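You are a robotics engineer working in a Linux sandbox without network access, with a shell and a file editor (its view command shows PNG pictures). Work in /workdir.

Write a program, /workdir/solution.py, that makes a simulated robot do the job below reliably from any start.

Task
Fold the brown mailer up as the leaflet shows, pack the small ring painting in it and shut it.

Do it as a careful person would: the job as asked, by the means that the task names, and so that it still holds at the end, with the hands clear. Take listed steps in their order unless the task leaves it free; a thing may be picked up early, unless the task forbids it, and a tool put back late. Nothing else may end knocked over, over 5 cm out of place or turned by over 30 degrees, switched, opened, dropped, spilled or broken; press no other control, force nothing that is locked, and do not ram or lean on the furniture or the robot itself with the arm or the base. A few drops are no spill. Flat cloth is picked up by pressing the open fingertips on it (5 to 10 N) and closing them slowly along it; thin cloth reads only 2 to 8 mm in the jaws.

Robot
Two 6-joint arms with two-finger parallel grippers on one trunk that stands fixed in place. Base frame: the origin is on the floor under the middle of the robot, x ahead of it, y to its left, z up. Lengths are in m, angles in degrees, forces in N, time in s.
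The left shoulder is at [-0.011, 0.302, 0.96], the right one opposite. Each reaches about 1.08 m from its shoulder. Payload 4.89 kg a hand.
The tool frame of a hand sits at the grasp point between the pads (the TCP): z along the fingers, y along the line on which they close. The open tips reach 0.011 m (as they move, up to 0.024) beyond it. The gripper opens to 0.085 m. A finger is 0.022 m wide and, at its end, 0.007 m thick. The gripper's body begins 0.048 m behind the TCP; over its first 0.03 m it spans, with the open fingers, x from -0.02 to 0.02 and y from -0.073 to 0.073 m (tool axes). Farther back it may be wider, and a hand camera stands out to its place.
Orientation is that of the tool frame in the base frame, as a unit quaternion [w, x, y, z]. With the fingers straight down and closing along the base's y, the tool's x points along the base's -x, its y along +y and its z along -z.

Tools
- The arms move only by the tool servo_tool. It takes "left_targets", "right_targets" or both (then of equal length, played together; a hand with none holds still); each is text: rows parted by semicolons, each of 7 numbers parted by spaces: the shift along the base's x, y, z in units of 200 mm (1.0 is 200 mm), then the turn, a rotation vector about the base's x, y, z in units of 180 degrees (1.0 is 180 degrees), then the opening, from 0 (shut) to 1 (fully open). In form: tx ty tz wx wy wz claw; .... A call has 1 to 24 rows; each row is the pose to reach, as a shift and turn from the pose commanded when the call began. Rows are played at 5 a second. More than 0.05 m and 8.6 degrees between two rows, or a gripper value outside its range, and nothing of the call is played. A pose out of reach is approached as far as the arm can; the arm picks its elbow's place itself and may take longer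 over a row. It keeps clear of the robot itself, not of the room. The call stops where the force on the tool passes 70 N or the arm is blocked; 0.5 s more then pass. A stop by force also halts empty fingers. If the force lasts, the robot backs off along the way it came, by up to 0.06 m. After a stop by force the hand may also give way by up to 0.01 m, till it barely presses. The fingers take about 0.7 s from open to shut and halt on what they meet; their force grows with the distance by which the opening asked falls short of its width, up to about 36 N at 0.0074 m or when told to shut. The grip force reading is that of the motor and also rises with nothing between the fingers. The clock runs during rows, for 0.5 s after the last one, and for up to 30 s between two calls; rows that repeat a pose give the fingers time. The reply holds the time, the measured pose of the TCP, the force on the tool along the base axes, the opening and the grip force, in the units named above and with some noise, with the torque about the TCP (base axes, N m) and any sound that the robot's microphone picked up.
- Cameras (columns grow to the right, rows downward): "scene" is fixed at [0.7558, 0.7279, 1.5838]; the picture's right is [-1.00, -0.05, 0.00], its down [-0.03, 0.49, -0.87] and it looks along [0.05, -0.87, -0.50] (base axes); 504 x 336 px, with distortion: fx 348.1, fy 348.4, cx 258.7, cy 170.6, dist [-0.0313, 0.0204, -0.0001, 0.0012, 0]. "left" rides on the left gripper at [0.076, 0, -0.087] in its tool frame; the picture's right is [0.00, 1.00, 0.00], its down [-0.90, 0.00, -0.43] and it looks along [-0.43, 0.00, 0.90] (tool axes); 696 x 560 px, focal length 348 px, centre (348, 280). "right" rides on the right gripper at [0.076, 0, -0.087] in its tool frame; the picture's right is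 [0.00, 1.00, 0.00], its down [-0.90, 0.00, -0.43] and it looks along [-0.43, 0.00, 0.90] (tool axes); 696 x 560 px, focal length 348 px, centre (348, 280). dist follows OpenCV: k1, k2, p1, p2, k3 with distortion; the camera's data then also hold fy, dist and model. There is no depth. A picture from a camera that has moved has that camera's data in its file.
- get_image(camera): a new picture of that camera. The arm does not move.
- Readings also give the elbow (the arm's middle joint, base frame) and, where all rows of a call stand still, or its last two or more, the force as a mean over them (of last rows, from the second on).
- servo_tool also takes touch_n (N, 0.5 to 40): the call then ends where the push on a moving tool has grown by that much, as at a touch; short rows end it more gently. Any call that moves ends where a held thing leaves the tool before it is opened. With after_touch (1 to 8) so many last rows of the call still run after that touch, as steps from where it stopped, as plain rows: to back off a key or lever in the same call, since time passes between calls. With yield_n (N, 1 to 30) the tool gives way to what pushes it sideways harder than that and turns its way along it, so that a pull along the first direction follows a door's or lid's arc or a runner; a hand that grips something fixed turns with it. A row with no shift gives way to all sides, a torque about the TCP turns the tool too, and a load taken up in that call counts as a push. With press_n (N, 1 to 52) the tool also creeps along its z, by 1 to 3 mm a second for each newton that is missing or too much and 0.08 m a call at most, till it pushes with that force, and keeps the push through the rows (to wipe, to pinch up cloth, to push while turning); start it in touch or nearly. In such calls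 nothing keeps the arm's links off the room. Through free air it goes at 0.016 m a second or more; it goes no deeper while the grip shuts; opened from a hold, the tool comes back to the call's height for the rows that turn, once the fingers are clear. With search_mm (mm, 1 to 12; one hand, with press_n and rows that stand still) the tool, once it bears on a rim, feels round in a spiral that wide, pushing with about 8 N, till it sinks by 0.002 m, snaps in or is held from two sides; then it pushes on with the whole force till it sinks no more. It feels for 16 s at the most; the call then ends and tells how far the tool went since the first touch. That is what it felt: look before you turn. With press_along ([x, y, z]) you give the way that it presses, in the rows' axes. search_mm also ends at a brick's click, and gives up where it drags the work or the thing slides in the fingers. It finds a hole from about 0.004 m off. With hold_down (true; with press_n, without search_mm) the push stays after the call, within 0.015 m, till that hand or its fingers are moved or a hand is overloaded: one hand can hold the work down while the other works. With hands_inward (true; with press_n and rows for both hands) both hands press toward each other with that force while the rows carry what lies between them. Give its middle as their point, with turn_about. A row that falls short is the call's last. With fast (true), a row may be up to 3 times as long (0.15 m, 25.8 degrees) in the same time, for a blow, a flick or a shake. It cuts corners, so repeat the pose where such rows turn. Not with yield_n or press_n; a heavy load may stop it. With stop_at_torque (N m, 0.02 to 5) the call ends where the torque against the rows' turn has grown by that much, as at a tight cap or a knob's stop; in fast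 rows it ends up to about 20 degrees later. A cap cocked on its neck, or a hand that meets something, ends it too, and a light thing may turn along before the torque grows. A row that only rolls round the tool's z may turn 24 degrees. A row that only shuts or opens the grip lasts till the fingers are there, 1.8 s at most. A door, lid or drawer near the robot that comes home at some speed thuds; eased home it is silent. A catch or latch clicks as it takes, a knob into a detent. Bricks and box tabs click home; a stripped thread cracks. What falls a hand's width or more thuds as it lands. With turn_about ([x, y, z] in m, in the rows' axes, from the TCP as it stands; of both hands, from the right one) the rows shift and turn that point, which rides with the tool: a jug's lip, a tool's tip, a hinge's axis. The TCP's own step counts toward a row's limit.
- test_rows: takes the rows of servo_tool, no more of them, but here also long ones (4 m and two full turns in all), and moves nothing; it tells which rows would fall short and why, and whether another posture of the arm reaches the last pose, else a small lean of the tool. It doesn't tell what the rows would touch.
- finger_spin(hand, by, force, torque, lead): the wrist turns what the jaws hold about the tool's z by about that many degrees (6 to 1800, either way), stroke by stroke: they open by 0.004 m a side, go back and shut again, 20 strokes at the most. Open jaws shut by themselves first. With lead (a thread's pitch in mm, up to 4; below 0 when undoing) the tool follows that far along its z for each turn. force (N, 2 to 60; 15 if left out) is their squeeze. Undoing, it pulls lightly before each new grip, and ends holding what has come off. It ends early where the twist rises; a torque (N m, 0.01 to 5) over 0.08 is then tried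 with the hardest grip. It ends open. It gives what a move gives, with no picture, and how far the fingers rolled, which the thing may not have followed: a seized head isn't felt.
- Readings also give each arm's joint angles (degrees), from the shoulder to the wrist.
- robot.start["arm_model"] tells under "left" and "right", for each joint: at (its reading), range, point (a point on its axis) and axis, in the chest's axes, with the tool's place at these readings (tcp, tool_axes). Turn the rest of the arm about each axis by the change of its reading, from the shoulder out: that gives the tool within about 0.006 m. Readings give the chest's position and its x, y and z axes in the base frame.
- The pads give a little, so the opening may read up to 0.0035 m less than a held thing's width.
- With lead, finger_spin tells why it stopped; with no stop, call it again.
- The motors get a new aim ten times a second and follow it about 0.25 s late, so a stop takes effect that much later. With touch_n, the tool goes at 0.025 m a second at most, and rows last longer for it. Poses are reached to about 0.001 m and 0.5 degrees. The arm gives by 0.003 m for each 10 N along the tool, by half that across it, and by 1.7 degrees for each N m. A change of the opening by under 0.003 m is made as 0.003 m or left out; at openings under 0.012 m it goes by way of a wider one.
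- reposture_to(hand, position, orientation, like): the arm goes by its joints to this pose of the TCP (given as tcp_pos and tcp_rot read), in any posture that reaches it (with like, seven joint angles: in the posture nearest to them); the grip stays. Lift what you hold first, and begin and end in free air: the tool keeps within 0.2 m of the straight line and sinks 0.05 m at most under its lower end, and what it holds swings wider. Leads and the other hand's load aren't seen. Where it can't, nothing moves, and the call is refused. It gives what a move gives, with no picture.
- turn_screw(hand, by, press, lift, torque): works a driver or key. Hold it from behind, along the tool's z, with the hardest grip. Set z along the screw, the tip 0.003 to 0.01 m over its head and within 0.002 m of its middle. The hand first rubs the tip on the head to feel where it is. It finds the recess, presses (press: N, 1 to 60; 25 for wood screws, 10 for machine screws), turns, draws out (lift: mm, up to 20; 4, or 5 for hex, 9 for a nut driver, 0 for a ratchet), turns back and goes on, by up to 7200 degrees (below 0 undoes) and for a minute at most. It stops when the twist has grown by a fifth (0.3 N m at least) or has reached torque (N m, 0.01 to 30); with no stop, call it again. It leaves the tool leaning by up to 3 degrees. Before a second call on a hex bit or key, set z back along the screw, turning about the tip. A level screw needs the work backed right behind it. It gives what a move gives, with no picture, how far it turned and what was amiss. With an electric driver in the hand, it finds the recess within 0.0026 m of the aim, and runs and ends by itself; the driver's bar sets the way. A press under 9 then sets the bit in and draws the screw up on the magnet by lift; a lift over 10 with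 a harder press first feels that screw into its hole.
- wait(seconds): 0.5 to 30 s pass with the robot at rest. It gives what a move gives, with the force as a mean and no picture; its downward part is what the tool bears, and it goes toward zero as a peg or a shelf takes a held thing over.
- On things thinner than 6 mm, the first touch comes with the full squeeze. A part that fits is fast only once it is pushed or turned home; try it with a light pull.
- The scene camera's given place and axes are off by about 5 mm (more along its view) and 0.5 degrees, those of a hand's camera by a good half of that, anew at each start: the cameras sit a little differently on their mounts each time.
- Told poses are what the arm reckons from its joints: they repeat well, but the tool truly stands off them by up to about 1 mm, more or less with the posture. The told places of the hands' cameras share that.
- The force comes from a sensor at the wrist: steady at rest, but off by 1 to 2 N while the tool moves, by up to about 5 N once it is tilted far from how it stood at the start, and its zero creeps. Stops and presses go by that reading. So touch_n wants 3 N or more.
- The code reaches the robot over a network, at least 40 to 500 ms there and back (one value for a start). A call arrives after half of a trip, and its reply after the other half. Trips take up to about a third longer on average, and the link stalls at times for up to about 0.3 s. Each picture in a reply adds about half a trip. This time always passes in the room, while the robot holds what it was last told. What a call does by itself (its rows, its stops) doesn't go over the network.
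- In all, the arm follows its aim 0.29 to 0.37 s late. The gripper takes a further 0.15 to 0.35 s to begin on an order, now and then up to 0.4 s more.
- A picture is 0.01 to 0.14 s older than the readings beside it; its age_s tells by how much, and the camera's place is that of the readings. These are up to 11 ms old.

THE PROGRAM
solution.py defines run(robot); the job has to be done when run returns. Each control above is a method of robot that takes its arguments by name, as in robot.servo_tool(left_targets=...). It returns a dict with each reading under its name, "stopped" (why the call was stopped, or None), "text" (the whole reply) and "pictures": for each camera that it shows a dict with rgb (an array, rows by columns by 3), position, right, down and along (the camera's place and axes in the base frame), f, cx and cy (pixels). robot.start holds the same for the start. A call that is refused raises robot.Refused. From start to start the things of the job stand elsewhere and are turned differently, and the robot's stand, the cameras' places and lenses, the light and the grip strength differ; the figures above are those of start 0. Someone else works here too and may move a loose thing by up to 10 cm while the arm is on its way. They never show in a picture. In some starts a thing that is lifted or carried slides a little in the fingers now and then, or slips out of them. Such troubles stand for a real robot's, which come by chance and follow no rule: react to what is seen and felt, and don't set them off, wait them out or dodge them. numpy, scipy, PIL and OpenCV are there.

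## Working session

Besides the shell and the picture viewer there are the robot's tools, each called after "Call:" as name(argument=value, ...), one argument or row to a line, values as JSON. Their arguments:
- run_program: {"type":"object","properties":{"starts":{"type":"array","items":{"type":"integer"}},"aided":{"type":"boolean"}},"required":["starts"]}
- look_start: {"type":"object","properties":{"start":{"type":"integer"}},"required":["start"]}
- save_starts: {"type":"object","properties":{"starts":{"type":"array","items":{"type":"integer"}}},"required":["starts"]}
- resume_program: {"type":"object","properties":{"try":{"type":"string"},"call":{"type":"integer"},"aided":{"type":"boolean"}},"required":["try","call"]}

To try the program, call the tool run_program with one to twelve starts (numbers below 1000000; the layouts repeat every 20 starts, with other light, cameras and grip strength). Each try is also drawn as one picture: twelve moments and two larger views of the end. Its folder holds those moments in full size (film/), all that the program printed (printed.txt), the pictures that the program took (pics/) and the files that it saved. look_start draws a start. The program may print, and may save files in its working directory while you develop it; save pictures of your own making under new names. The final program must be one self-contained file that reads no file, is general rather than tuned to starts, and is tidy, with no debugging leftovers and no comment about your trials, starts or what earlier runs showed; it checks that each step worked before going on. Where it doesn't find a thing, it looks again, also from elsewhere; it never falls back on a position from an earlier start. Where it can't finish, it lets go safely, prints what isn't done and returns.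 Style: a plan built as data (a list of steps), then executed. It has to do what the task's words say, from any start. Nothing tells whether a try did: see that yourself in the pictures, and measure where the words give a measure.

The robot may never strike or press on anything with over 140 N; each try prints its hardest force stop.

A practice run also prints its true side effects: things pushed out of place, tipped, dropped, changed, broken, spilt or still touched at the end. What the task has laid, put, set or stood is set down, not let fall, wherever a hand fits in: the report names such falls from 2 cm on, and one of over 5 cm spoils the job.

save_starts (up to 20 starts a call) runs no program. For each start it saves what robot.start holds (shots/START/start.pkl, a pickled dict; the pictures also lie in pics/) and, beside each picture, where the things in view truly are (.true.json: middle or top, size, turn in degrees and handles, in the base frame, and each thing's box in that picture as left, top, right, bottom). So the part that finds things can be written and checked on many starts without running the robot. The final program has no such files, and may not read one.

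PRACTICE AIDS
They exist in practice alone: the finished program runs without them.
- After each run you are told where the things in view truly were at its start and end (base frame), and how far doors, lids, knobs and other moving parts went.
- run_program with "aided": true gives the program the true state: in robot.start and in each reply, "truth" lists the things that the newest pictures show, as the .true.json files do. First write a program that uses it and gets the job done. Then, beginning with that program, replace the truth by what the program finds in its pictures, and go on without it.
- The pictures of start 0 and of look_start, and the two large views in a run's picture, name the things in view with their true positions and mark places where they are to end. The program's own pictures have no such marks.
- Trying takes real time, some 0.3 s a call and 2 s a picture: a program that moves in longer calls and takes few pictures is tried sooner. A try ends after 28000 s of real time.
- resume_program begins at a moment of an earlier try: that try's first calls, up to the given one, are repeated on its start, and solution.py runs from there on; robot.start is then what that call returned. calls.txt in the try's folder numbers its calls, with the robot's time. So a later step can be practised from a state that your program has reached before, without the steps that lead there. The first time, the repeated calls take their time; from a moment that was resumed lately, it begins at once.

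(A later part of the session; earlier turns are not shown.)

Call:
run_program(
  starts=[10,11,12,13,14,15,16,17,18,19],
  aided=true,
)

```text
start 10: the program ran to its end; ended at 15 s after 8 calls; force stops 0; side effects: none; picture: runs/061_start10/film.png
truly, at the start (base frame, m): brown mailer middle [0.827, -0.442, 0.913], turned 135.0 degrees; small ring painting middle [1.006, -0.042, 0.967], turned -121.0 degrees; brown mailer inside top [0.824, -0.445, 0.914], turned 135.0 degrees; brown mailer right lid wing middle [0.631, -0.496, 0.913], turned to 0.0 degrees (shut 90.0, open 0.0); brown mailer right back ear middle [0.683, -0.421, 0.913], turned to -0.0 degrees (shut 90.0, open 0.0); brown mailer right inner wall middle [0.7, -0.316, 0.913], turned to 0.0 degrees (shut 90.0, open 0.0); brown mailer right wall top middle [0.721, -0.337, 0.913], turned to -0.0 degrees (shut 90.0, open 0.0); brown mailer right outer wall middle [0.742, -0.358, 0.913], turned to -0.0 degrees (shut 90.0, open 0.0); brown mailer lid middle [0.704, -0.566, 0.913], turned to 0.0 degrees (shut 90.0, open 0.0); brown mailer tuck flap middle [0.646, -0.625, 0.912], turned to 0.0 degrees (shut 90.0, open 0.0); brown mailer back wall middle [0.765, -0.505, 0.913], turned to -0.1 degrees (shut 90.0, open 0.0); brown mailer right front ear middle [0.806, -0.298, 0.913], turned to -0.0 degrees (shut 90.0, open 0.0); brown mailer left lid wing middle [0.775, -0.639, 0.913], turned to 0.0 degrees (shut 90.0, open 0.0); grey wiping cloth middle [0.483, -0.763, 0.912], its own corners [[0.277, -0.78, 0.912], [0.491, -0.963, 0.912], [0.679, -0.75, 0.912], [0.465, -0.567, 0.912]], 100% lying open
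truly, at the end (base frame, m): brown mailer middle [0.827, -0.442, 0.913], turned 135.0 degrees; small ring painting middle [1.006, -0.042, 0.967], turned -121.0 degrees; brown mailer inside top [0.824, -0.445, 0.914], turned 135.0 degrees; brown mailer back wall middle [0.765, -0.505, 0.913], turned to -0.1 degrees (shut 90.0, open 0.0); brown mailer right outer wall middle [0.742, -0.358, 0.913], turned to -0.0 degrees (shut 90.0, open 0.0); brown mailer front wall middle [0.889, -0.38, 0.913], turned to -0.0 degrees (shut 90.0, open 0.0); brown mailer right back ear middle [0.683, -0.421, 0.913], turned to -0.0 degrees (shut 90.0, open 0.0); brown mailer right wall top middle [0.721, -0.337, 0.913], turned to -0.0 degrees (shut 90.0, open 0.0); brown mailer right front ear middle [0.806, -0.298, 0.913], turned to -0.0 degrees (shut 90.0, open 0.0); brown mailer left outer wall middle [0.912, -0.527, 0.913], turned to -0.0 degrees (shut 90.0, open 0.0); brown mailer right inner wall middle [0.7, -0.316, 0.913], turned to 0.0 degrees (shut 90.0, open 0.0); brown mailer left back ear middle [0.849, -0.587, 0.913], turned to -0.0 degrees (shut 90.0, open 0.0); brown mailer lid middle [0.704, -0.566, 0.913], turned to 0.0 degrees (shut 90.0, open 0.0); brown mailer left front ear middle [0.971, -0.464, 0.913], turned to -0.0 degrees (shut 90.0, open 0.0); brown mailer left wall top middle [0.933, -0.548, 0.913], turned to -0.0 degrees (shut 90.0, open 0.0); brown mailer right lid wing middle [0.631, -0.496, 0.913], turned to 0.0 degrees (shut 90.0, open 0.0)
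truly, parts that move: brown mailer right lid wing turns from 90 (shut) to 0 (open) degrees: 0 at the start, 0 to 0 on the way, 0 at the end; brown mailer right back ear turns from 90 (shut) to 0 (open) degrees: -0 at the start, -0 to -0 on the way, -0 at the end; brown mailer right inner wall turns from 90 (shut) to 0 (open) degrees: 0 at the start, 0 to 0 on the way, 0 at the end; brown mailer right wall top turns from 90 (shut) to 0 (open) degrees: -0 at the start, -0 to -0 on the way, -0 at the end; brown mailer right outer wall turns from 90 (shut) to 0 (open) degrees: -0 at the start, -0 to -0 on the way, -0 at the end; brown mailer lid turns from 90 (shut) to 0 (open) degrees: 0 at the start, 0 to 0 on the way, 0 at the end; brown mailer tuck flap turns from 90 (shut) to 0 (open) degrees: 0 at the start, 0 to 0 on the way, 0 at the end; brown mailer back wall turns from 90 (shut) to 0 (open) degrees: -0.1 at the start, -0.1 to -0.1 on the way, -0.1 at the end
200 -90 0 18 3.1
0 0 0 18 6.8
-220 -90 15 30 10.6
0 -180 30 18 14.3

start 11: the program ran to its end; ended at 14 s after 8 calls; force stops 0; side effects: none; picture: runs/061_start11/film.png
truly, at the start (base frame, m): brown mailer middle [0.726, -0.322, 0.913], turned 157.0 degrees; small ring painting middle [1.012, -0.063, 0.967], turned -55.0 degrees; brown mailer inside top [0.724, -0.325, 0.914], turned 157.0 degrees; brown mailer right lid wing middle [0.563, -0.444, 0.913], turned to 0.0 degrees (shut 90.0, open 0.0); brown mailer right back ear middle [0.584, -0.356, 0.913], turned to -0.0 degrees (shut 90.0, open 0.0); brown mailer lid middle [0.657, -0.482, 0.913], turned to 0.0 degrees (shut 90.0, open 0.0); brown mailer tuck flap middle [0.625, -0.558, 0.912], turned to 0.0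 degrees (shut 90.0, open 0.0); brown mailer right inner wall middle [0.561, -0.251, 0.913], turned to 0.0 degrees (shut 90.0, open 0.0); brown mailer right wall top middle [0.588, -0.263, 0.913], turned to -0.0 degrees (shut 90.0, open 0.0); brown mailer right outer wall middle [0.615, -0.275, 0.913], turned to -0.0 degrees (shut 90.0, open 0.0); brown mailer back wall middle [0.691, -0.403, 0.913], turned to -0.1 degrees (shut 90.0, open 0.0); brown mailer left lid wing middle [0.75, -0.523, 0.913], turned to 0.0 degrees (shut 90.0, open 0.0); brown mailer right front ear middle [0.652, -0.196, 0.913], turned to -0.0 degrees (shut 90.0, open 0.0); brown mailer left back ear middle [0.799, -0.447, 0.913], turned to -0.0 degrees (shut 90.0, open 0.0); grey wiping cloth middle [0.448, -0.728, 0.912], its own corners [[0.241, -0.744, 0.912], [0.455, -0.927, 0.912], [0.643, -0.715, 0.912], [0.43, -0.532, 0.912]], 100% lying open; brown mailer front wall middle [0.76, -0.241, 0.913], turned to -0.0 degrees (shut 90.0, open 0.0)
truly, at the end (base frame, m): brown mailer middle [0.726, -0.322, 0.913], turned 157.0 degrees; small ring painting middle [1.012, -0.063, 0.967], turned -55.0 degrees; brown mailer inside top [0.724, -0.325, 0.914], turned 157.0 degrees; brown mailer back wall middle [0.691, -0.403, 0.913], turned to -0.1 degrees (shut 90.0, open 0.0); brown mailer front wall middle [0.76, -0.241, 0.913], turned to -0.0 degrees (shut 90.0, open 0.0); brown mailer left outer wall middle [0.836, -0.368, 0.913], turned to -0.0 degrees (shut 90.0, open 0.0); brown mailer left back ear middle [0.799, -0.447, 0.913], turned to -0.0 degrees (shut 90.0, open 0.0); brown mailer left wall top middle [0.863, -0.38, 0.913], turned to -0.0 degrees (shut 90.0, open 0.0); brown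 mailer left front ear middle [0.867, -0.287, 0.913], turned to -0.0 degrees (shut 90.0, open 0.0); brown mailer right outer wall middle [0.615, -0.275, 0.913], turned to -0.0 degrees (shut 90.0, open 0.0); brown mailer right back ear middle [0.584, -0.356, 0.913], turned to -0.0 degrees (shut 90.0, open 0.0); brown mailer left inner wall middle [0.89, -0.392, 0.913], turned to 0.0 degrees (shut 90.0, open 0.0); brown mailer right front ear middle [0.652, -0.196, 0.913], turned to -0.0 degrees (shut 90.0, open 0.0); brown mailer right wall top middle [0.588, -0.263, 0.913], turned to -0.0 degrees (shut 90.0, open 0.0); brown mailer lid middle [0.657, -0.482, 0.913], turned to 0.0 degrees (shut 90.0, open 0.0); brown mailer left lid wing middle [0.75, -0.523, 0.913], turned to 0.0 degrees (shut 90.0, open 0.0)
truly, parts that move: brown mailer right lid wing turns from 90 (shut) to 0 (open) degrees: 0 at the start, 0 to 0 on the way, 0 at the end; brown mailer right back ear turns from 90 (shut) to 0 (open) degrees: -0 at the start, -0 to -0 on the way, -0 at the end; brown mailer lid turns from 90 (shut) to 0 (open) degrees: 0 at the start, 0 to 0 on the way, 0 at the end; brown mailer tuck flap turns from 90 (shut) to 0 (open) degrees: 0 at the start, 0 to 0 on the way, 0 at the end; brown mailer right inner wall turns from 90 (shut) to 0 (open) degrees: 0 at the start, 0 to 0 on the way, 0 at the end; brown mailer right wall top turns from 90 (shut) to 0 (open) degrees: -0 at the start, -0 to -0 on the way, -0 at the end; brown mailer right outer wall turns from 90 (shut) to 0 (open) degrees: -0 at the start, -0 to -0 on the way, -0 at the end; brown mailer back wall turns from 90 (shut) to 0 (open) degrees: -0.1 at the start, -0.1 to -0.1 on the way, -0.1 at the end
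200 -90 0 18 3.2
0 0 0 18 6.8
-220 -90 0 30 10.3
0 -180 0 18 13.9

start 12: the program ran to its end; ended at 17 s after 8 calls; force stops 0; side effects: none; picture: runs/061_start12/film.png
truly, at the start (base frame, m): brown mailer middle [0.741, -0.333, 0.913], turned -137.0 degrees; small ring painting middle [0.89, -0.107, 0.967], turned 119.0 degrees; brown mailer inside top [0.744, -0.336, 0.914], turned -137.0 degrees; brown mailer right front ear middle [0.597, -0.349, 0.913], turned to -0.0 degrees (shut 90.0, open 0.0); brown mailer right inner wall middle [0.61, -0.455, 0.913], turned to 0.0 degrees (shut 90.0, open 0.0); brown mailer right wall top middle [0.632, -0.435, 0.913], turned to -0.0 degrees (shut 90.0, open 0.0); brown mailer right outer wall middle [0.654, -0.415, 0.913], turned to -0.0 degrees (shut 90.0, open 0.0); brown mailer front wall middle [0.682, -0.269, 0.913], turned to -0.0 degrees (shut 90.0, open 0.0); brown mailer right back ear middle [0.715, -0.476, 0.913], turned to -0.0 degrees (shut 90.0, open 0.0)
truly, at the end (base frame, m): brown mailer middle [0.741, -0.333, 0.913], turned -137.0 degrees; small ring painting middle [0.89, -0.107, 0.967], turned 119.0 degrees; brown mailer inside top [0.744, -0.336, 0.914], turned -137.0 degrees; brown mailer back wall middle [0.802, -0.397, 0.913], turned to -0.1 degrees (shut 90.0, open 0.0); brown mailer left outer wall middle [0.829, -0.251, 0.913], turned to -0.0 degrees (shut 90.0, open 0.0); brown mailer left back ear middle [0.886, -0.317, 0.913], turned to -0.0 degrees (shut 90.0, open 0.0); brown mailer left wall top middle [0.851, -0.231, 0.913], turned to -0.0 degrees (shut 90.0, open 0.0); brown mailer front wall middle [0.682, -0.269, 0.913], turned to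 -0.0 degrees (shut 90.0, open 0.0); brown mailer left front ear middle [0.768, -0.19, 0.913], turned to -0.0 degrees (shut 90.0, open 0.0); brown mailer left inner wall middle [0.872, -0.211, 0.913], turned to 0.0 degrees (shut 90.0, open 0.0); brown mailer lid middle [0.86, -0.461, 0.913], turned to 0.0 degrees (shut 90.0, open 0.0); brown mailer left lid wing middle [0.936, -0.393, 0.913], turned to 0.0 degrees (shut 90.0, open 0.0); brown mailer right outer wall middle [0.654, -0.415, 0.913], turned to -0.0 degrees (shut 90.0, open 0.0); brown mailer right back ear middle [0.715, -0.476, 0.913], turned to -0.0 degrees (shut 90.0, open 0.0); brown mailer right wall top middle [0.632, -0.435, 0.913], turned to -0.0 degrees (shut 90.0, open 0.0); brown mailer right front ear middle [0.597, -0.349, 0.913], turned to -0.0 degrees (shut 90.0, open 0.0)
truly, parts that move: brown mailer right front ear turns from 90 (shut) to 0 (open) degrees: -0 at the start, -0 to -0 on the way, -0 at the end; brown mailer right inner wall turns from 90 (shut) to 0 (open) degrees: 0 at the start, 0 to 0 on the way, 0 at the end; brown mailer right wall top turns from 90 (shut) to 0 (open) degrees: -0 at the start, -0 to -0 on the way, -0 at the end; brown mailer right outer wall turns from 90 (shut) to 0 (open) degrees: -0 at the start, -0 to -0 on the way, -0 at the end; brown mailer front wall turns from 90 (shut) to 0 (open) degrees: -0 at the start, -0 to -0 on the way, -0 at the end; brown mailer right back ear turns from 90 (shut) to 0 (open) degrees: -0 at the start, -0 to -0 on the way, -0 at the end; brown mailer right lid wing turns from 90 (shut) to 0 (open) degrees: 0 at the start, 0 to 0 on the way, 0 at the end; brown mailer back wall turns from 90 (shut) to 0 (open) degrees: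 -0.1 at the start, -0.1 to -0.1 on the way, -0.1 at the end
200 -90 0 18 3.4
0 0 0 18 7.9
-220 -90 30 30 11.9
0 -180 30 18 16.4

start 13: the program ran to its end; ended at 15 s after 8 calls; force stops 0; side effects: none; picture: runs/061_start13/film.png
truly, at the start (base frame, m): brown mailer middle [0.849, -0.273, 0.913], turned 97.0 degrees; small ring painting middle [1.049, -0.051, 0.967], turned 98.0 degrees; brown mailer inside top [0.845, -0.273, 0.914], turned 97.0 degrees; brown mailer tuck flap middle [0.594, -0.306, 0.912], turned to 0.0 degrees (shut 90.0, open 0.0); brown mailer lid middle [0.676, -0.296, 0.913], turned to 0.0 degrees (shut 90.0, open 0.0); brown mailer left lid wing middle [0.687, -0.396, 0.913], turned to 0.0 degrees (shut 90.0, open 0.0); brown mailer right lid wing middle [0.661, -0.195, 0.913], turned to 0.0 degrees (shut 90.0, open 0.0)
truly, at the end (base frame, m): brown mailer middle [0.849, -0.273, 0.913], turned 97.0 degrees; small ring painting middle [1.049, -0.051, 0.967], turned 98.0 degrees; brown mailer inside top [0.845, -0.273, 0.914], turned 97.0 degrees; brown mailer back wall middle [0.761, -0.284, 0.913], turned to -0.1 degrees (shut 90.0, open 0.0); brown mailer right back ear middle [0.748, -0.168, 0.913], turned to -0.0 degrees (shut 90.0, open 0.0); brown mailer right outer wall middle [0.833, -0.154, 0.913], turned to -0.0 degrees (shut 90.0, open 0.0); brown mailer lid middle [0.676, -0.296, 0.913], turned to 0.0 degrees (shut 90.0, open 0.0); brown mailer right lid wing middle [0.661, -0.195, 0.913], turned to 0.0 degrees (shut 90.0, open 0.0); brown mailer right wall top middle [0.829, -0.124, 0.913], turned to -0.0 degrees (shut 90.0, open 0.0); brown mailer right inner wall middle [0.826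, -0.095, 0.913], turned to 0.0 degrees (shut 90.0, open 0.0); brown mailer left back ear middle [0.778, -0.4, 0.913], turned to -0.0 degrees (shut 90.0, open 0.0); brown mailer front wall middle [0.936, -0.261, 0.913], turned to -0.0 degrees (shut 90.0, open 0.0); brown mailer right front ear middle [0.92, -0.146, 0.913], turned to -0.0 degrees (shut 90.0, open 0.0); brown mailer left lid wing middle [0.687, -0.396, 0.913], turned to 0.0 degrees (shut 90.0, open 0.0); brown mailer tuck flap middle [0.594, -0.306, 0.912], turned to 0.0 degrees (shut 90.0, open 0.0); brown mailer left outer wall middle [0.864, -0.392, 0.913], turned to -0.0 degrees (shut 90.0, open 0.0)
truly, parts that move: brown mailer tuck flap turns from 90 (shut) to 0 (open) degrees: 0 at the start, 0 to 0 on the way, 0 at the end; brown mailer lid turns from 90 (shut) to 0 (open) degrees: 0 at the start, 0 to 0 on the way, 0 at the end; brown mailer left lid wing turns from 90 (shut) to 0 (open) degrees: 0 at the start, 0 to 0 on the way, 0 at the end; brown mailer right lid wing turns from 90 (shut) to 0 (open) degrees: 0 at the start, 0 to 0 on the way, 0 at the end; brown mailer left back ear turns from 90 (shut) to 0 (open) degrees: -0 at the start, -0 to -0 on the way, -0 at the end; brown mailer back wall turns from 90 (shut) to 0 (open) degrees: -0.1 at the start, -0.1 to -0.1 on the way, -0.1 at the end; brown mailer left outer wall turns from 90 (shut) to 0 (open) degrees: -0 at the start, -0 to -0 on the way, -0 at the end; brown mailer right back ear turns from 90 (shut) to 0 (open) degrees: -0 at the start, -0 to -0 on the way, -0 at the end
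200 -90 0 18 3.4
0 0 0 18 7.7
-220 -90 45 30 10.8
0 -180 75 18 14.4

start 14: the program ran to its end; ended at 14 s after 8 calls; force stops 0; side effects: none; picture: runs/061_start14/film.png
truly, at the start (base frame, m): brown mailer middle [0.695, -0.321, 0.912], turned -137.0 degrees; small ring painting middle [0.951, -0.121, 0.967], turned 147.0 degrees; brown mailer inside top [0.698, -0.323, 0.914], turned -137.0 degrees; brown mailer right front ear middle [0.551, -0.336, 0.912], turned to -0.0 degrees (shut 90.0, open 0.0); brown mailer right inner wall middle [0.563, -0.442, 0.912], turned to 0.0 degrees (shut 90.0, open 0.0); brown mailer right wall top middle [0.585, -0.422, 0.912], turned to 0.0 degrees (shut 90.0, open 0.0); brown mailer right outer wall middle [0.607, -0.402, 0.912], turned to 0.0 degrees (shut 90.0, open 0.0); brown mailer front wall middle [0.636, -0.256, 0.912], turned to 0.0 degrees (shut 90.0, open 0.0); brown mailer right back ear middle [0.668, -0.464, 0.912], turned to 0.0 degrees (shut 90.0, open 0.0); brown mailer back wall middle [0.755, -0.386, 0.912], turned to -0.0 degrees (shut 90.0, open 0.0)
truly, at the end (base frame, m): brown mailer middle [0.695, -0.321, 0.912], turned -137.0 degrees; small ring painting middle [0.951, -0.121, 0.967], turned 147.0 degrees; brown mailer inside top [0.698, -0.323, 0.914], turned -137.0 degrees; brown mailer left back ear middle [0.84, -0.305, 0.912], turned to 0.0 degrees (shut 90.0, open 0.0); brown mailer back wall middle [0.755, -0.386, 0.912], turned to -0.0 degrees (shut 90.0, open 0.0); brown mailer left outer wall middle [0.784, -0.239, 0.912], turned to 0.0 degrees (shut 90.0, open 0.0); brown mailer left wall top middle [0.806, -0.219, 0.912], turned to 0.0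 degrees (shut 90.0, open 0.0); brown mailer left lid wing middle [0.889, -0.382, 0.912], turned to 0.0 degrees (shut 90.0, open 0.0); brown mailer left inner wall middle [0.828, -0.199, 0.912], turned to 0.0 degrees (shut 90.0, open 0.0); brown mailer lid middle [0.813, -0.449, 0.912], turned to -0.0 degrees (shut 90.0, open 0.0); brown mailer left front ear middle [0.723, -0.177, 0.912], turned to -0.0 degrees (shut 90.0, open 0.0); brown mailer front wall middle [0.636, -0.256, 0.912], turned to 0.0 degrees (shut 90.0, open 0.0); brown mailer right back ear middle [0.668, -0.464, 0.912], turned to 0.0 degrees (shut 90.0, open 0.0); brown mailer right outer wall middle [0.607, -0.402, 0.912], turned to 0.0 degrees (shut 90.0, open 0.0); brown mailer right lid wing middle [0.74, -0.519, 0.912], turned to 0.0 degrees (shut 90.0, open 0.0); brown mailer tuck flap middle [0.869, -0.51, 0.912], turned to -0.0 degrees (shut 90.0, open 0.0)
truly, parts that move: brown mailer right front ear turns from 90 (shut) to 0 (open) degrees: -0 at the start, -0 to -0 on the way, -0 at the end; brown mailer right inner wall turns from 90 (shut) to 0 (open) degrees: 0 at the start, 0 to 0 on the way, 0 at the end; brown mailer right wall top turns from 90 (shut) to 0 (open) degrees: 0 at the start, 0 to 0 on the way, 0 at the end; brown mailer right outer wall turns from 90 (shut) to 0 (open) degrees: 0 at the start, 0 to 0 on the way, 0 at the end; brown mailer front wall turns from 90 (shut) to 0 (open) degrees: 0 at the start, 0 to 0 on the way, 0 at the end; brown mailer right back ear turns from 90 (shut) to 0 (open) degrees: 0 at the start, 0 to 0 on the way, 0 at the end; brown mailer back wall turns from 90 (shut) to 0 (open) degrees: -0 at the start, -0 to -0 on the way, -0 at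 the end; brown mailer right lid wing turns from 90 (shut) to 0 (open) degrees: 0 at the start, 0 to 0 on the way, 0 at the end
200 -90 0 18 3.2
0 0 0 18 6.7
-220 -90 15 30 10.1
0 -180 0 18 14.1

start 15: the program ran to its end; ended at 16 s after 8 calls; force stops 0; side effects: none; picture: runs/061_start15/film.png
truly, at the start (base frame, m): brown mailer middle [0.702, -0.347, 0.913], turned 145.0 degrees; small ring painting middle [0.953, -0.108, 0.967], turned 22.0 degrees; brown mailer inside top [0.699, -0.35, 0.914], turned 145.0 degrees; brown mailer right lid wing middle [0.517, -0.432, 0.913], turned to -0.0 degrees (shut 90.0, open 0.0); brown mailer right back ear middle [0.556, -0.35, 0.913], turned to -0.0 degrees (shut 90.0, open 0.0); brown mailer right inner wall middle [0.555, -0.243, 0.913], turned to 0.0 degrees (shut 90.0, open 0.0); brown mailer right front ear middle [0.656, -0.208, 0.913], turned to -0.0 degrees (shut 90.0, open 0.0); brown mailer tuck flap middle [0.554, -0.557, 0.913], turned to 0.0 degrees (shut 90.0, open 0.0); brown mailer right wall top middle [0.579, -0.26, 0.913], turned to -0.0 degrees (shut 90.0, open 0.0); brown mailer lid middle [0.601, -0.489, 0.913], turned to 0.0 degrees (shut 90.0, open 0.0); brown mailer right outer wall middle [0.604, -0.277, 0.913], turned to -0.1 degrees (shut 90.0, open 0.0); brown mailer back wall middle [0.651, -0.419, 0.913], turned to -0.1 degrees (shut 90.0, open 0.0)
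truly, at the end (base frame, m): brown mailer middle [0.702, -0.347, 0.913], turned 145.0 degrees; small ring painting middle [0.953, -0.108, 0.967], turned 22.0 degrees; brown mailer inside top [0.699, -0.35, 0.914], turned 145.0 degrees; brown mailer back wall middle [0.651, -0.419, 0.913], turned to -0.1 degrees (shut 90.0, open 0.0); brown mailer front wall middle [0.752, -0.275, 0.913], turned to -0.0 degrees (shut 90.0, open 0.0); brown mailer left outer wall middle [0.8, -0.416, 0.913], turned to -0.0 degrees (shut 90.0, open 0.0); brown mailer right outer wall middle [0.604, -0.277, 0.913], turned to -0.1 degrees (shut 90.0, open 0.0); brown mailer left back ear middle [0.747, -0.485, 0.913], turned to -0.0 degrees (shut 90.0, open 0.0); brown mailer left front ear middle [0.847, -0.343, 0.913], turned to -0.0 degrees (shut 90.0, open 0.0); brown mailer left wall top middle [0.824, -0.433, 0.913], turned to -0.0 degrees (shut 90.0, open 0.0); brown mailer right back ear middle [0.556, -0.35, 0.913], turned to -0.0 degrees (shut 90.0, open 0.0); brown mailer right front ear middle [0.656, -0.208, 0.913], turned to -0.0 degrees (shut 90.0, open 0.0); brown mailer right wall top middle [0.579, -0.26, 0.913], turned to -0.0 degrees (shut 90.0, open 0.0); brown mailer left inner wall middle [0.848, -0.45, 0.913], turned to 0.0 degrees (shut 90.0, open 0.0); brown mailer lid middle [0.601, -0.489, 0.913], turned to 0.0 degrees (shut 90.0, open 0.0); brown mailer right inner wall middle [0.555, -0.243, 0.913], turned to 0.0 degrees (shut 90.0, open 0.0)
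truly, parts that move: brown mailer right lid wing turns from 90 (shut) to 0 (open) degrees: -0 at the start, -0 to -0 on the way, -0 at the end; brown mailer right back ear turns from 90 (shut) to 0 (open) degrees: -0 at the start, -0 to -0 on the way, -0 at the end; brown mailer right inner wall turns from 90 (shut) to 0 (open) degrees: 0 at the start, 0 to 0 on the way, 0 at the end; brown mailer right front ear turns from 90 (shut) to 0 (open) degrees: -0 at the start, -0 to -0 on the way, -0 at the end; brown mailer tuck flap turns from 90 (shut) to 0 (open) degrees: 0 at the start, 0 to 0 on the way, 0 at the end; brown mailer right wall top turns from 90 (shut) to 0 (open) degrees: -0 at the start, -0 to -0 on the way, -0 at the end; brown mailer lid turns from 90 (shut) to 0 (open) degrees: 0 at the start, 0 to 0 on the way, 0 at the end; brown mailer right outer wall turns from 90 (shut) to 0 (open) degrees: -0.1 at the start, -0.1 to -0.1 on the way, -0.1 at the end
200 -90 0 18 3.4
0 0 0 18 7.2
-220 -90 15 18 11.0
0 -180 0 18 15.7

start 16: the program ran to its end; ended at 14 s after 8 calls; force stops 0; side effects: none; picture: runs/061_start16/film.png
truly, at the start (base frame, m): brown mailer middle [0.725, -0.369, 0.912], turned -135.0 degrees; small ring painting middle [0.969, -0.001, 0.967], turned 99.0 degrees; brown mailer inside top [0.728, -0.372, 0.914], turned -135.0 degrees; brown mailer right front ear middle [0.581, -0.39, 0.912], turned to -0.0 degrees (shut 90.0, open 0.0); brown mailer right inner wall middle [0.598, -0.496, 0.912], turned to 0.0 degrees (shut 90.0, open 0.0); brown mailer right wall top middle [0.619, -0.475, 0.912], turned to 0.0 degrees (shut 90.0, open 0.0); brown mailer right outer wall middle [0.64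, -0.454, 0.912], turned to 0.0 degrees (shut 90.0, open 0.0); brown mailer front wall middle [0.663, -0.307, 0.912], turned to 0.0 degrees (shut 90.0, open 0.0); brown mailer right back ear middle [0.703, -0.513, 0.912], turned to 0.0 degrees (shut 90.0, open 0.0); grey wiping cloth middle [0.412, -0.763, 0.912], its own corners [[0.206, -0.78, 0.912], [0.42, -0.963, 0.912], [0.608, -0.75, 0.912], [0.394, -0.567, 0.912]], 100% lying open; side cupboard drawer middle [0.6, -0.513, 0.753], slid to 0.0 (shut 0.0, open 0.4)
truly, at the end (base frame, m): brown mailer middle [0.725, -0.369, 0.912], turned -135.0 degrees; small ring painting middle [0.969, -0.001, 0.967], turned 99.0 degrees; brown mailer inside top [0.728, -0.372, 0.914], turned -135.0 degrees; brown mailer left outer wall middle [0.81, -0.285, 0.912], turned to 0.0 degrees (shut 90.0, open 0.0); brown mailer back wall middle [0.787, -0.432, 0.912], turned to -0.0 degrees (shut 90.0, open 0.0); brown mailer left back ear middle [0.87, -0.348, 0.912], turned to 0.0 degrees (shut 90.0, open 0.0); brown mailer left wall top middle [0.832, -0.264, 0.912], turned to 0.0 degrees (shut 90.0, open 0.0); brown mailer left inner wall middle [0.852, -0.243, 0.912], turned to 0.0 degrees (shut 90.0, open 0.0); brown mailer front wall middle [0.663, -0.307, 0.912], turned to 0.0 degrees (shut 90.0, open 0.0); brown mailer left front ear middle [0.747, -0.225, 0.912], turned to -0.0 degrees (shut 90.0, open 0.0); brown mailer left lid wing middle [0.921, -0.423, 0.912], turned to 0.0 degrees (shut 90.0, open 0.0); brown mailer lid middle [0.848, -0.493, 0.912], turned to -0.0 degrees (shut 90.0, open 0.0); brown mailer right outer wall middle [0.64, -0.454, 0.912], turned to 0.0 degrees (shut 90.0, open 0.0); brown mailer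 right back ear middle [0.703, -0.513, 0.912], turned to 0.0 degrees (shut 90.0, open 0.0); brown mailer right wall top middle [0.619, -0.475, 0.912], turned to 0.0 degrees (shut 90.0, open 0.0); brown mailer right front ear middle [0.581, -0.39, 0.912], turned to -0.0 degrees (shut 90.0, open 0.0)
truly, parts that move: brown mailer right front ear turns from 90 (shut) to 0 (open) degrees: -0 at the start, -0 to -0 on the way, -0 at the end; brown mailer right inner wall turns from 90 (shut) to 0 (open) degrees: 0 at the start, 0 to 0 on the way, 0 at the end; brown mailer right wall top turns from 90 (shut) to 0 (open) degrees: 0 at the start, 0 to 0 on the way, 0 at the end; brown mailer right outer wall turns from 90 (shut) to 0 (open) degrees: 0 at the start, 0 to 0 on the way, 0 at the end; brown mailer front wall turns from 90 (shut) to 0 (open) degrees: 0 at the start, 0 to 0 on the way, 0 at the end; brown mailer right back ear turns from 90 (shut) to 0 (open) degrees: 0 at the start, 0 to 0 on the way, 0 at the end; side cupboard drawer slides from 0 (shut) to 400 (open) mm: 0 at the start, 0 to 0 on the way, 0 at the end; brown mailer right lid wing turns from 90 (shut) to 0 (open) degrees: 0 at the start, 0 to 0 on the way, 0 at the end
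200 -90 0 18 3.3
0 0 0 18 6.9
-220 -90 15 30 10.5
0 -180 30 18 14.1

start 17: the program ran to its end; ended at 15 s after 8 calls; force stops 0; side effects: none; picture: runs/061_start17/film.png
truly, at the start (base frame, m): brown mailer middle [0.75, -0.197, 0.913], turned -142.0 degrees; small ring painting middle [0.999, 0.021, 0.967], turned 37.0 degrees; brown mailer inside top [0.753, -0.2, 0.914], turned -142.0 degrees; brown mailer right inner wall middle [0.61, -0.308, 0.913], turned to 0.0 degrees (shut 90.0, open 0.0); brown mailer right front ear middle [0.605, -0.201, 0.913], turned to -0.0 degrees (shut 90.0, open 0.0); brown mailer right wall top middle [0.633, -0.29, 0.913], turned to -0.0 degrees (shut 90.0, open 0.0); brown mailer right outer wall middle [0.656, -0.271, 0.913], turned to -0.0 degrees (shut 90.0, open 0.0); brown mailer right back ear middle [0.712, -0.337, 0.913], turned to -0.0 degrees (shut 90.0, open 0.0); brown mailer front wall middle [0.696, -0.128, 0.913], turned to -0.0 degrees (shut 90.0, open 0.0); brown mailer left front ear middle [0.788, -0.056, 0.913], turned to -0.0 degrees (shut 90.0, open 0.0); brown mailer back wall middle [0.805, -0.266, 0.913], turned to -0.1 degrees (shut 90.0, open 0.0); brown mailer right lid wing middle [0.78, -0.398, 0.913], turned to 0.0 degrees (shut 90.0, open 0.0)
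truly, at the end (base frame, m): brown mailer middle [0.75, -0.197, 0.913], turned -142.0 degrees; small ring painting middle [0.999, 0.021, 0.967], turned 37.0 degrees; brown mailer inside top [0.753, -0.2, 0.914], turned -142.0 degrees; brown mailer back wall middle [0.805, -0.266, 0.913], turned to -0.1 degrees (shut 90.0, open 0.0); brown mailer front wall middle [0.696, -0.128, 0.913], turned to -0.0 degrees (shut 90.0, open 0.0); brown mailer left outer wall middle [0.844, -0.122, 0.913], turned to -0.0 degrees (shut 90.0, open 0.0); brown mailer right outer wall middle [0.656, -0.271, 0.913], turned to -0.0 degrees (shut 90.0, open 0.0); brown mailer left back ear middle [0.896, -0.192, 0.913], turned to -0.0 degrees (shut 90.0, open 0.0); brown mailer left front ear middle [0.788, -0.056, 0.913], turned to -0.0 degrees (shut 90.0, open 0.0); brown mailer left wall top middle [0.868, -0.103, 0.913], turned to -0.0 degrees (shut 90.0, open 0.0); brown mailer right back ear middle [0.712, -0.337, 0.913], turned to -0.0 degrees (shut 90.0, open 0.0); brown mailer right front ear middle [0.605, -0.201, 0.913], turned to -0.0 degrees (shut 90.0, open 0.0); brown mailer right wall top middle [0.633, -0.29, 0.913], turned to -0.0 degrees (shut 90.0, open 0.0); brown mailer left inner wall middle [0.891, -0.085, 0.913], turned to 0.0 degrees (shut 90.0, open 0.0); brown mailer lid middle [0.859, -0.333, 0.913], turned to 0.0 degrees (shut 90.0, open 0.0); brown mailer right inner wall middle [0.61, -0.308, 0.913], turned to 0.0 degrees (shut 90.0, open 0.0)
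truly, parts that move: brown mailer right inner wall turns from 90 (shut) to 0 (open) degrees: 0 at the start, 0 to 0 on the way, 0 at the end; brown mailer right front ear turns from 90 (shut) to 0 (open) degrees: -0 at the start, -0 to -0 on the way, -0 at the end; brown mailer right wall top turns from 90 (shut) to 0 (open) degrees: -0 at the start, -0 to -0 on the way, -0 at the end; brown mailer right outer wall turns from 90 (shut) to 0 (open) degrees: -0 at the start, -0 to -0 on the way, -0 at the end; brown mailer right back ear turns from 90 (shut) to 0 (open) degrees: -0 at the start, -0 to -0 on the way, -0 at the end; brown mailer front wall turns from 90 (shut) to 0 (open) degrees: -0 at the start, -0 to -0 on the way, -0 at the end; brown mailer left front ear turns from 90 (shut) to 0 (open) degrees: -0 at the start, -0 to -0 on the way, -0 at the end; brown mailer back wall turns from 90 (shut) to 0 (open) degrees: -0.1 at the start, -0.1 to -0.1 on the way, -0.1 at the end
200 -90 0 18 3.3
0 0 0 18 7.4
-220 -90 15 42 11.5
0 -180 75 18 14.2

start 18: the program ran to its end; ended at 16 s after 8 calls; force stops 0; side effects: none; picture: runs/061_start18/film.png
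truly, at the start (base frame, m): brown mailer middle [0.693, -0.32, 0.913], turned -170.0 degrees; small ring painting middle [0.917, -0.093, 0.967], turned 31.0 degrees; brown mailer inside top [0.693, -0.324, 0.914], turned -170.0 degrees; brown mailer right back ear middle [0.593, -0.426, 0.913], turned to -0.0 degrees (shut 90.0, open 0.0); brown mailer right wall top middle [0.545, -0.346, 0.913], turned to -0.0 degrees (shut 90.0, open 0.0); brown mailer right outer wall middle [0.575, -0.341, 0.913], turned to -0.0 degrees (shut 90.0, open 0.0); brown mailer right inner wall middle [0.516, -0.351, 0.913], turned to 0.0 degrees (shut 90.0, open 0.0); brown mailer right lid wing middle [0.624, -0.511, 0.913], turned to 0.0 degrees (shut 90.0, open 0.0); brown mailer back wall middle [0.708, -0.407, 0.913], turned to -0.1 degrees (shut 90.0, open 0.0); brown mailer lid middle [0.723, -0.492, 0.913], turned to 0.0 degrees (shut 90.0, open 0.0); brown mailer right front ear middle [0.562, -0.255, 0.913], turned to -0.0 degrees (shut 90.0, open 0.0); brown mailer front wall middle [0.677, -0.233, 0.913], turned to -0.0 degrees (shut 90.0, open 0.0); brown mailer tuck flap middle [0.738, -0.573, 0.912], turned to 0.0 degrees (shut 90.0, open 0.0); brown mailer left back ear middle [0.823, -0.385, 0.913], turned to -0.0 degrees (shut 90.0, open 0.0); brown mailer left lid wing middle [0.823, -0.476, 0.913], turned to 0.0 degrees (shut 90.0, open 0.0); brown mailer left outer wall middle [0.811, -0.299, 0.913], turned to -0.0 degrees (shut 90.0, open 0.0)
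truly, at the end (base frame, m): brown mailer middle [0.693, -0.32, 0.913], turned -170.0 degrees; small ring painting middle [0.917, -0.093, 0.967], turned 31.0 degrees; brown mailer inside top [0.693, -0.324, 0.914], turned -170.0 degrees; brown mailer back wall middle [0.708, -0.407, 0.913], turned to -0.1 degrees (shut 90.0, open 0.0); brown mailer left outer wall middle [0.811, -0.299, 0.913], turned to -0.0 degrees (shut 90.0, open 0.0); brown mailer left back ear middle [0.823, -0.385, 0.913], turned to -0.0 degrees (shut 90.0, open 0.0); brown mailer left wall top middle [0.84, -0.294, 0.913], turned to -0.0 degrees (shut 90.0, open 0.0); brown mailer front wall middle [0.677, -0.233, 0.913], turned to -0.0 degrees (shut 90.0, open 0.0); brown mailer left front ear middle [0.793, -0.214, 0.913], turned to -0.0 degrees (shut 90.0, open 0.0); brown mailer left inner wall middle [0.869, -0.289, 0.913], turned to 0.0 degrees (shut 90.0, open 0.0); brown mailer lid middle [0.723, -0.492, 0.913], turned to 0.0 degrees (shut 90.0, open 0.0); brown mailer left lid wing middle [0.823, -0.476, 0.913], turned to 0.0 degrees (shut 90.0, open 0.0); brown mailer right outer wall middle [0.575, -0.341, 0.913], turned to -0.0 degrees (shut 90.0, open 0.0); brown mailer right back ear middle [0.593, -0.426, 0.913], turned to -0.0 degrees (shut 90.0, open 0.0); brown mailer right wall top middle [0.545, -0.346, 0.913], turned to -0.0 degrees (shut 90.0, open 0.0); brown mailer right front ear middle [0.562, -0.255, 0.913], turned to -0.0 degrees (shut 90.0, open 0.0)
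truly, parts that move: brown mailer right back ear turns from 90 (shut) to 0 (open) degrees: -0 at the start, -0 to -0 on the way, -0 at the end; brown mailer right wall top turns from 90 (shut) to 0 (open) degrees: -0 at the start, -0 to -0 on the way, -0 at the end; brown mailer right outer wall turns from 90 (shut) to 0 (open) degrees: -0 at the start, -0 to -0 on the way, -0 at the end; brown mailer right inner wall turns from 90 (shut) to 0 (open) degrees: 0 at the start, 0 to 0 on the way, 0 at the end; brown mailer right lid wing turns from 90 (shut) to 0 (open) degrees: 0 at the start, 0 to 0 on the way, 0 at the end; brown mailer back wall turns from 90 (shut) to 0 (open) degrees: -0.1 at the start, -0.1 to -0.1 on the way, -0.1 at the end; brown mailer lid turns from 90 (shut) to 0 (open) degrees: 0 at the start, 0 to 0 on the way, 0 at the end; brown mailer right front ear turns from 90 (shut) to 0 (open) degrees: -0 at the start, -0 to -0 on the way, -0 at the end
200 -90 0 18 3.2
0 0 0 18 7.2
-220 -90 0 30 11.2
0 -180 0 18 15.1

start 19: the program ran to its end; ended at 17 s after 8 calls; force stops 0; side effects: none; picture: runs/061_start19/film.png
truly, at the start (base frame, m): brown mailer middle [0.69, -0.338, 0.913], turned -82.0 degrees; small ring painting middle [0.946, -0.097, 0.967], turned -18.0 degrees; brown mailer inside top [0.694, -0.338, 0.914], turned -82.0 degrees; brown mailer right front ear middle [0.62, -0.466, 0.913], turned to -0.0 degrees (shut 90.0, open 0.0); brown mailer right wall top middle [0.711, -0.487, 0.913], turned to -0.0 degrees (shut 90.0, open 0.0); brown mailer right outer wall middle [0.706, -0.457, 0.913], turned to -0.0 degrees (shut 90.0, open 0.0); brown mailer right inner wall middle [0.715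, -0.516, 0.913], turned to 0.0 degrees (shut 90.0, open 0.0); brown mailer front wall middle [0.603, -0.35, 0.913], turned to -0.0 degrees (shut 90.0, open 0.0); brown mailer right back ear middle [0.792, -0.442, 0.913], turned to -0.0 degrees (shut 90.0, open 0.0); brown mailer left front ear middle [0.588, -0.234, 0.913], turned to -0.0 degrees (shut 90.0, open 0.0); brown mailer back wall middle [0.777, -0.326, 0.913], turned to -0.1 degrees (shut 90.0, open 0.0); brown mailer left outer wall middle [0.674, -0.219, 0.913], turned to -0.0 degrees (shut 90.0, open 0.0); brown mailer right lid wing middle [0.879, -0.415, 0.913], turned to 0.0 degrees (shut 90.0, open 0.0); brown mailer left wall top middle [0.669, -0.19, 0.913], turned to -0.0 degrees (shut 90.0, open 0.0); side cupboard drawer middle [0.529, -0.584, 0.753], slid to 0.0 (shut 0.0, open 0.4); brown mailer left back ear middle [0.76, -0.21, 0.913], turned to -0.0 degrees (shut 90.0, open 0.0)
truly, at the end (base frame, m): brown mailer middle [0.69, -0.338, 0.913], turned -82.0 degrees; small ring painting middle [0.946, -0.097, 0.967], turned -18.0 degrees; brown mailer inside top [0.694, -0.338, 0.914], turned -82.0 degrees; brown mailer back wall middle [0.777, -0.326, 0.913], turned to -0.1 degrees (shut 90.0, open 0.0); brown mailer left back ear middle [0.76, -0.21, 0.913], turned to -0.0 degrees (shut 90.0, open 0.0); brown mailer lid middle [0.863, -0.314, 0.913], turned to 0.0 degrees (shut 90.0, open 0.0); brown mailer left lid wing middle [0.851, -0.214, 0.913], turned to 0.0 degrees (shut 90.0, open 0.0); brown mailer left outer wall middle [0.674, -0.219, 0.913], turned to -0.0 degrees (shut 90.0, open 0.0); brown mailer left wall top middle [0.669, -0.19, 0.913], turned to -0.0 degrees (shut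 90.0, open 0.0); brown mailer right back ear middle [0.792, -0.442, 0.913], turned to -0.0 degrees (shut 90.0, open 0.0); brown mailer right lid wing middle [0.879, -0.415, 0.913], turned to 0.0 degrees (shut 90.0, open 0.0); brown mailer tuck flap middle [0.945, -0.303, 0.912], turned to 0.0 degrees (shut 90.0, open 0.0); brown mailer left inner wall middle [0.665, -0.161, 0.913], turned to 0.0 degrees (shut 90.0, open 0.0); brown mailer right outer wall middle [0.706, -0.457, 0.913], turned to -0.0 degrees (shut 90.0, open 0.0); brown mailer front wall middle [0.603, -0.35, 0.913], turned to -0.0 degrees (shut 90.0, open 0.0); brown mailer left front ear middle [0.588, -0.234, 0.913], turned to -0.0 degrees (shut 90.0, open 0.0)
truly, parts that move: brown mailer right front ear turns from 90 (shut) to 0 (open) degrees: -0 at the start, -0 to -0 on the way, -0 at the end; brown mailer right wall top turns from 90 (shut) to 0 (open) degrees: -0 at the start, -0 to -0 on the way, -0 at the end; brown mailer right outer wall turns from 90 (shut) to 0 (open) degrees: -0 at the start, -0 to -0 on the way, -0 at the end; brown mailer right inner wall turns from 90 (shut) to 0 (open) degrees: 0 at the start, 0 to 0 on the way, 0 at the end; brown mailer front wall turns from 90 (shut) to 0 (open) degrees: -0 at the start, -0 to -0 on the way, -0 at the end; brown mailer right back ear turns from 90 (shut) to 0 (open) degrees: -0 at the start, -0 to -0 on the way, -0 at the end; brown mailer left front ear turns from 90 (shut) to 0 (open) degrees: -0 at the start, -0 to -0 on the way, -0 at the end; brown mailer back wall turns from 90 (shut) to 0 (open) degrees: -0.1 at the start, -0.1 to -0.1 on the way, -0.1 at the end
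200 -90 0 18 3.3
0 0 0 18 7.3
-220 -90 15 30 11.3
0 -180 0 18 16.0
```

```bash
cd /workdir && ./py exp/v6.py 061 10 11 12 13 14 15 16 17 18 19
```

```text
10 free [ 0.4 -1.5 -3.4] 0.00 | felt [ 0.6 -1.5  0. ] 0.06 share 0.95 -134.87    painting share 0.16 [-2.1 -0.4] 0.3 90.0 1.9s
11 free [ 1.7  0.2 -1.1] 0.00 | felt [1.8 0.2 0. ] 0.04 share 0.93 -135.03    painting share 0.39 [-3.3  0.4] 0.5 90.0 1.3s
12 free [0.9 1.1 1.2] 0.00 | felt [0.9 1.2 0. ] -0.02 share 0.93 -135.0    painting share 0.56 [ 0.2 -1.2] 0.4 90.0 1.7s
13 free [-0.9 -0.1  0.3] 0.22 | felt [-1.  -0.1  0. ] 0.22 share 0.92 -135.0    painting share 0.50 [ 0.8 -0.1] -1.2 90.0 2.0s
14 free [-0.4  0.   0.6] -0.38 | felt [-0.4  0.   0. ] -0.39 share 0.93 -134.95    painting share 0.53 [0.3 0.4] 0.3 90.0 1.8s
15 free [-0.1 -0.2 -2. ] -0.16 | felt [-0.1 -0.2  0. ] -0.16 share 0.96 -135.0    painting share 0.29 [ 0.2 -0.7] -0.3 90.0 1.2s
16 free [-2.3 -0.1 -4.3] -0.02 | felt [-2.2 -0.1  0. ] 0.08 share 0.91 -135.04    painting share 0.37 [1.6 2.6] -0.4 90.0 1.6s
17 free [-0.   0.1 -0.5] 0.18 | felt [-0.   0.1  0. ] 0.20 share 0.92 -135.05    painting share 0.33 [-0.1 -1. ] -0.1 90.0 1.8s
18 free [-0.2 -0.1  0.6] 0.08 | felt [-0.2 -0.1  0. ] 0.07 share 0.93 -134.99    painting share 0.40 [0.9 0.2] -0.4 90.0 1.3s
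19 free [-0.5 -0.7  5.7] -0.07 | felt [-0.5 -0.6  0. ] -0.17 share 0.88 -134.86    painting share 0.41 [-0.1 -0.5] -0.1 90.0 2.4s
```

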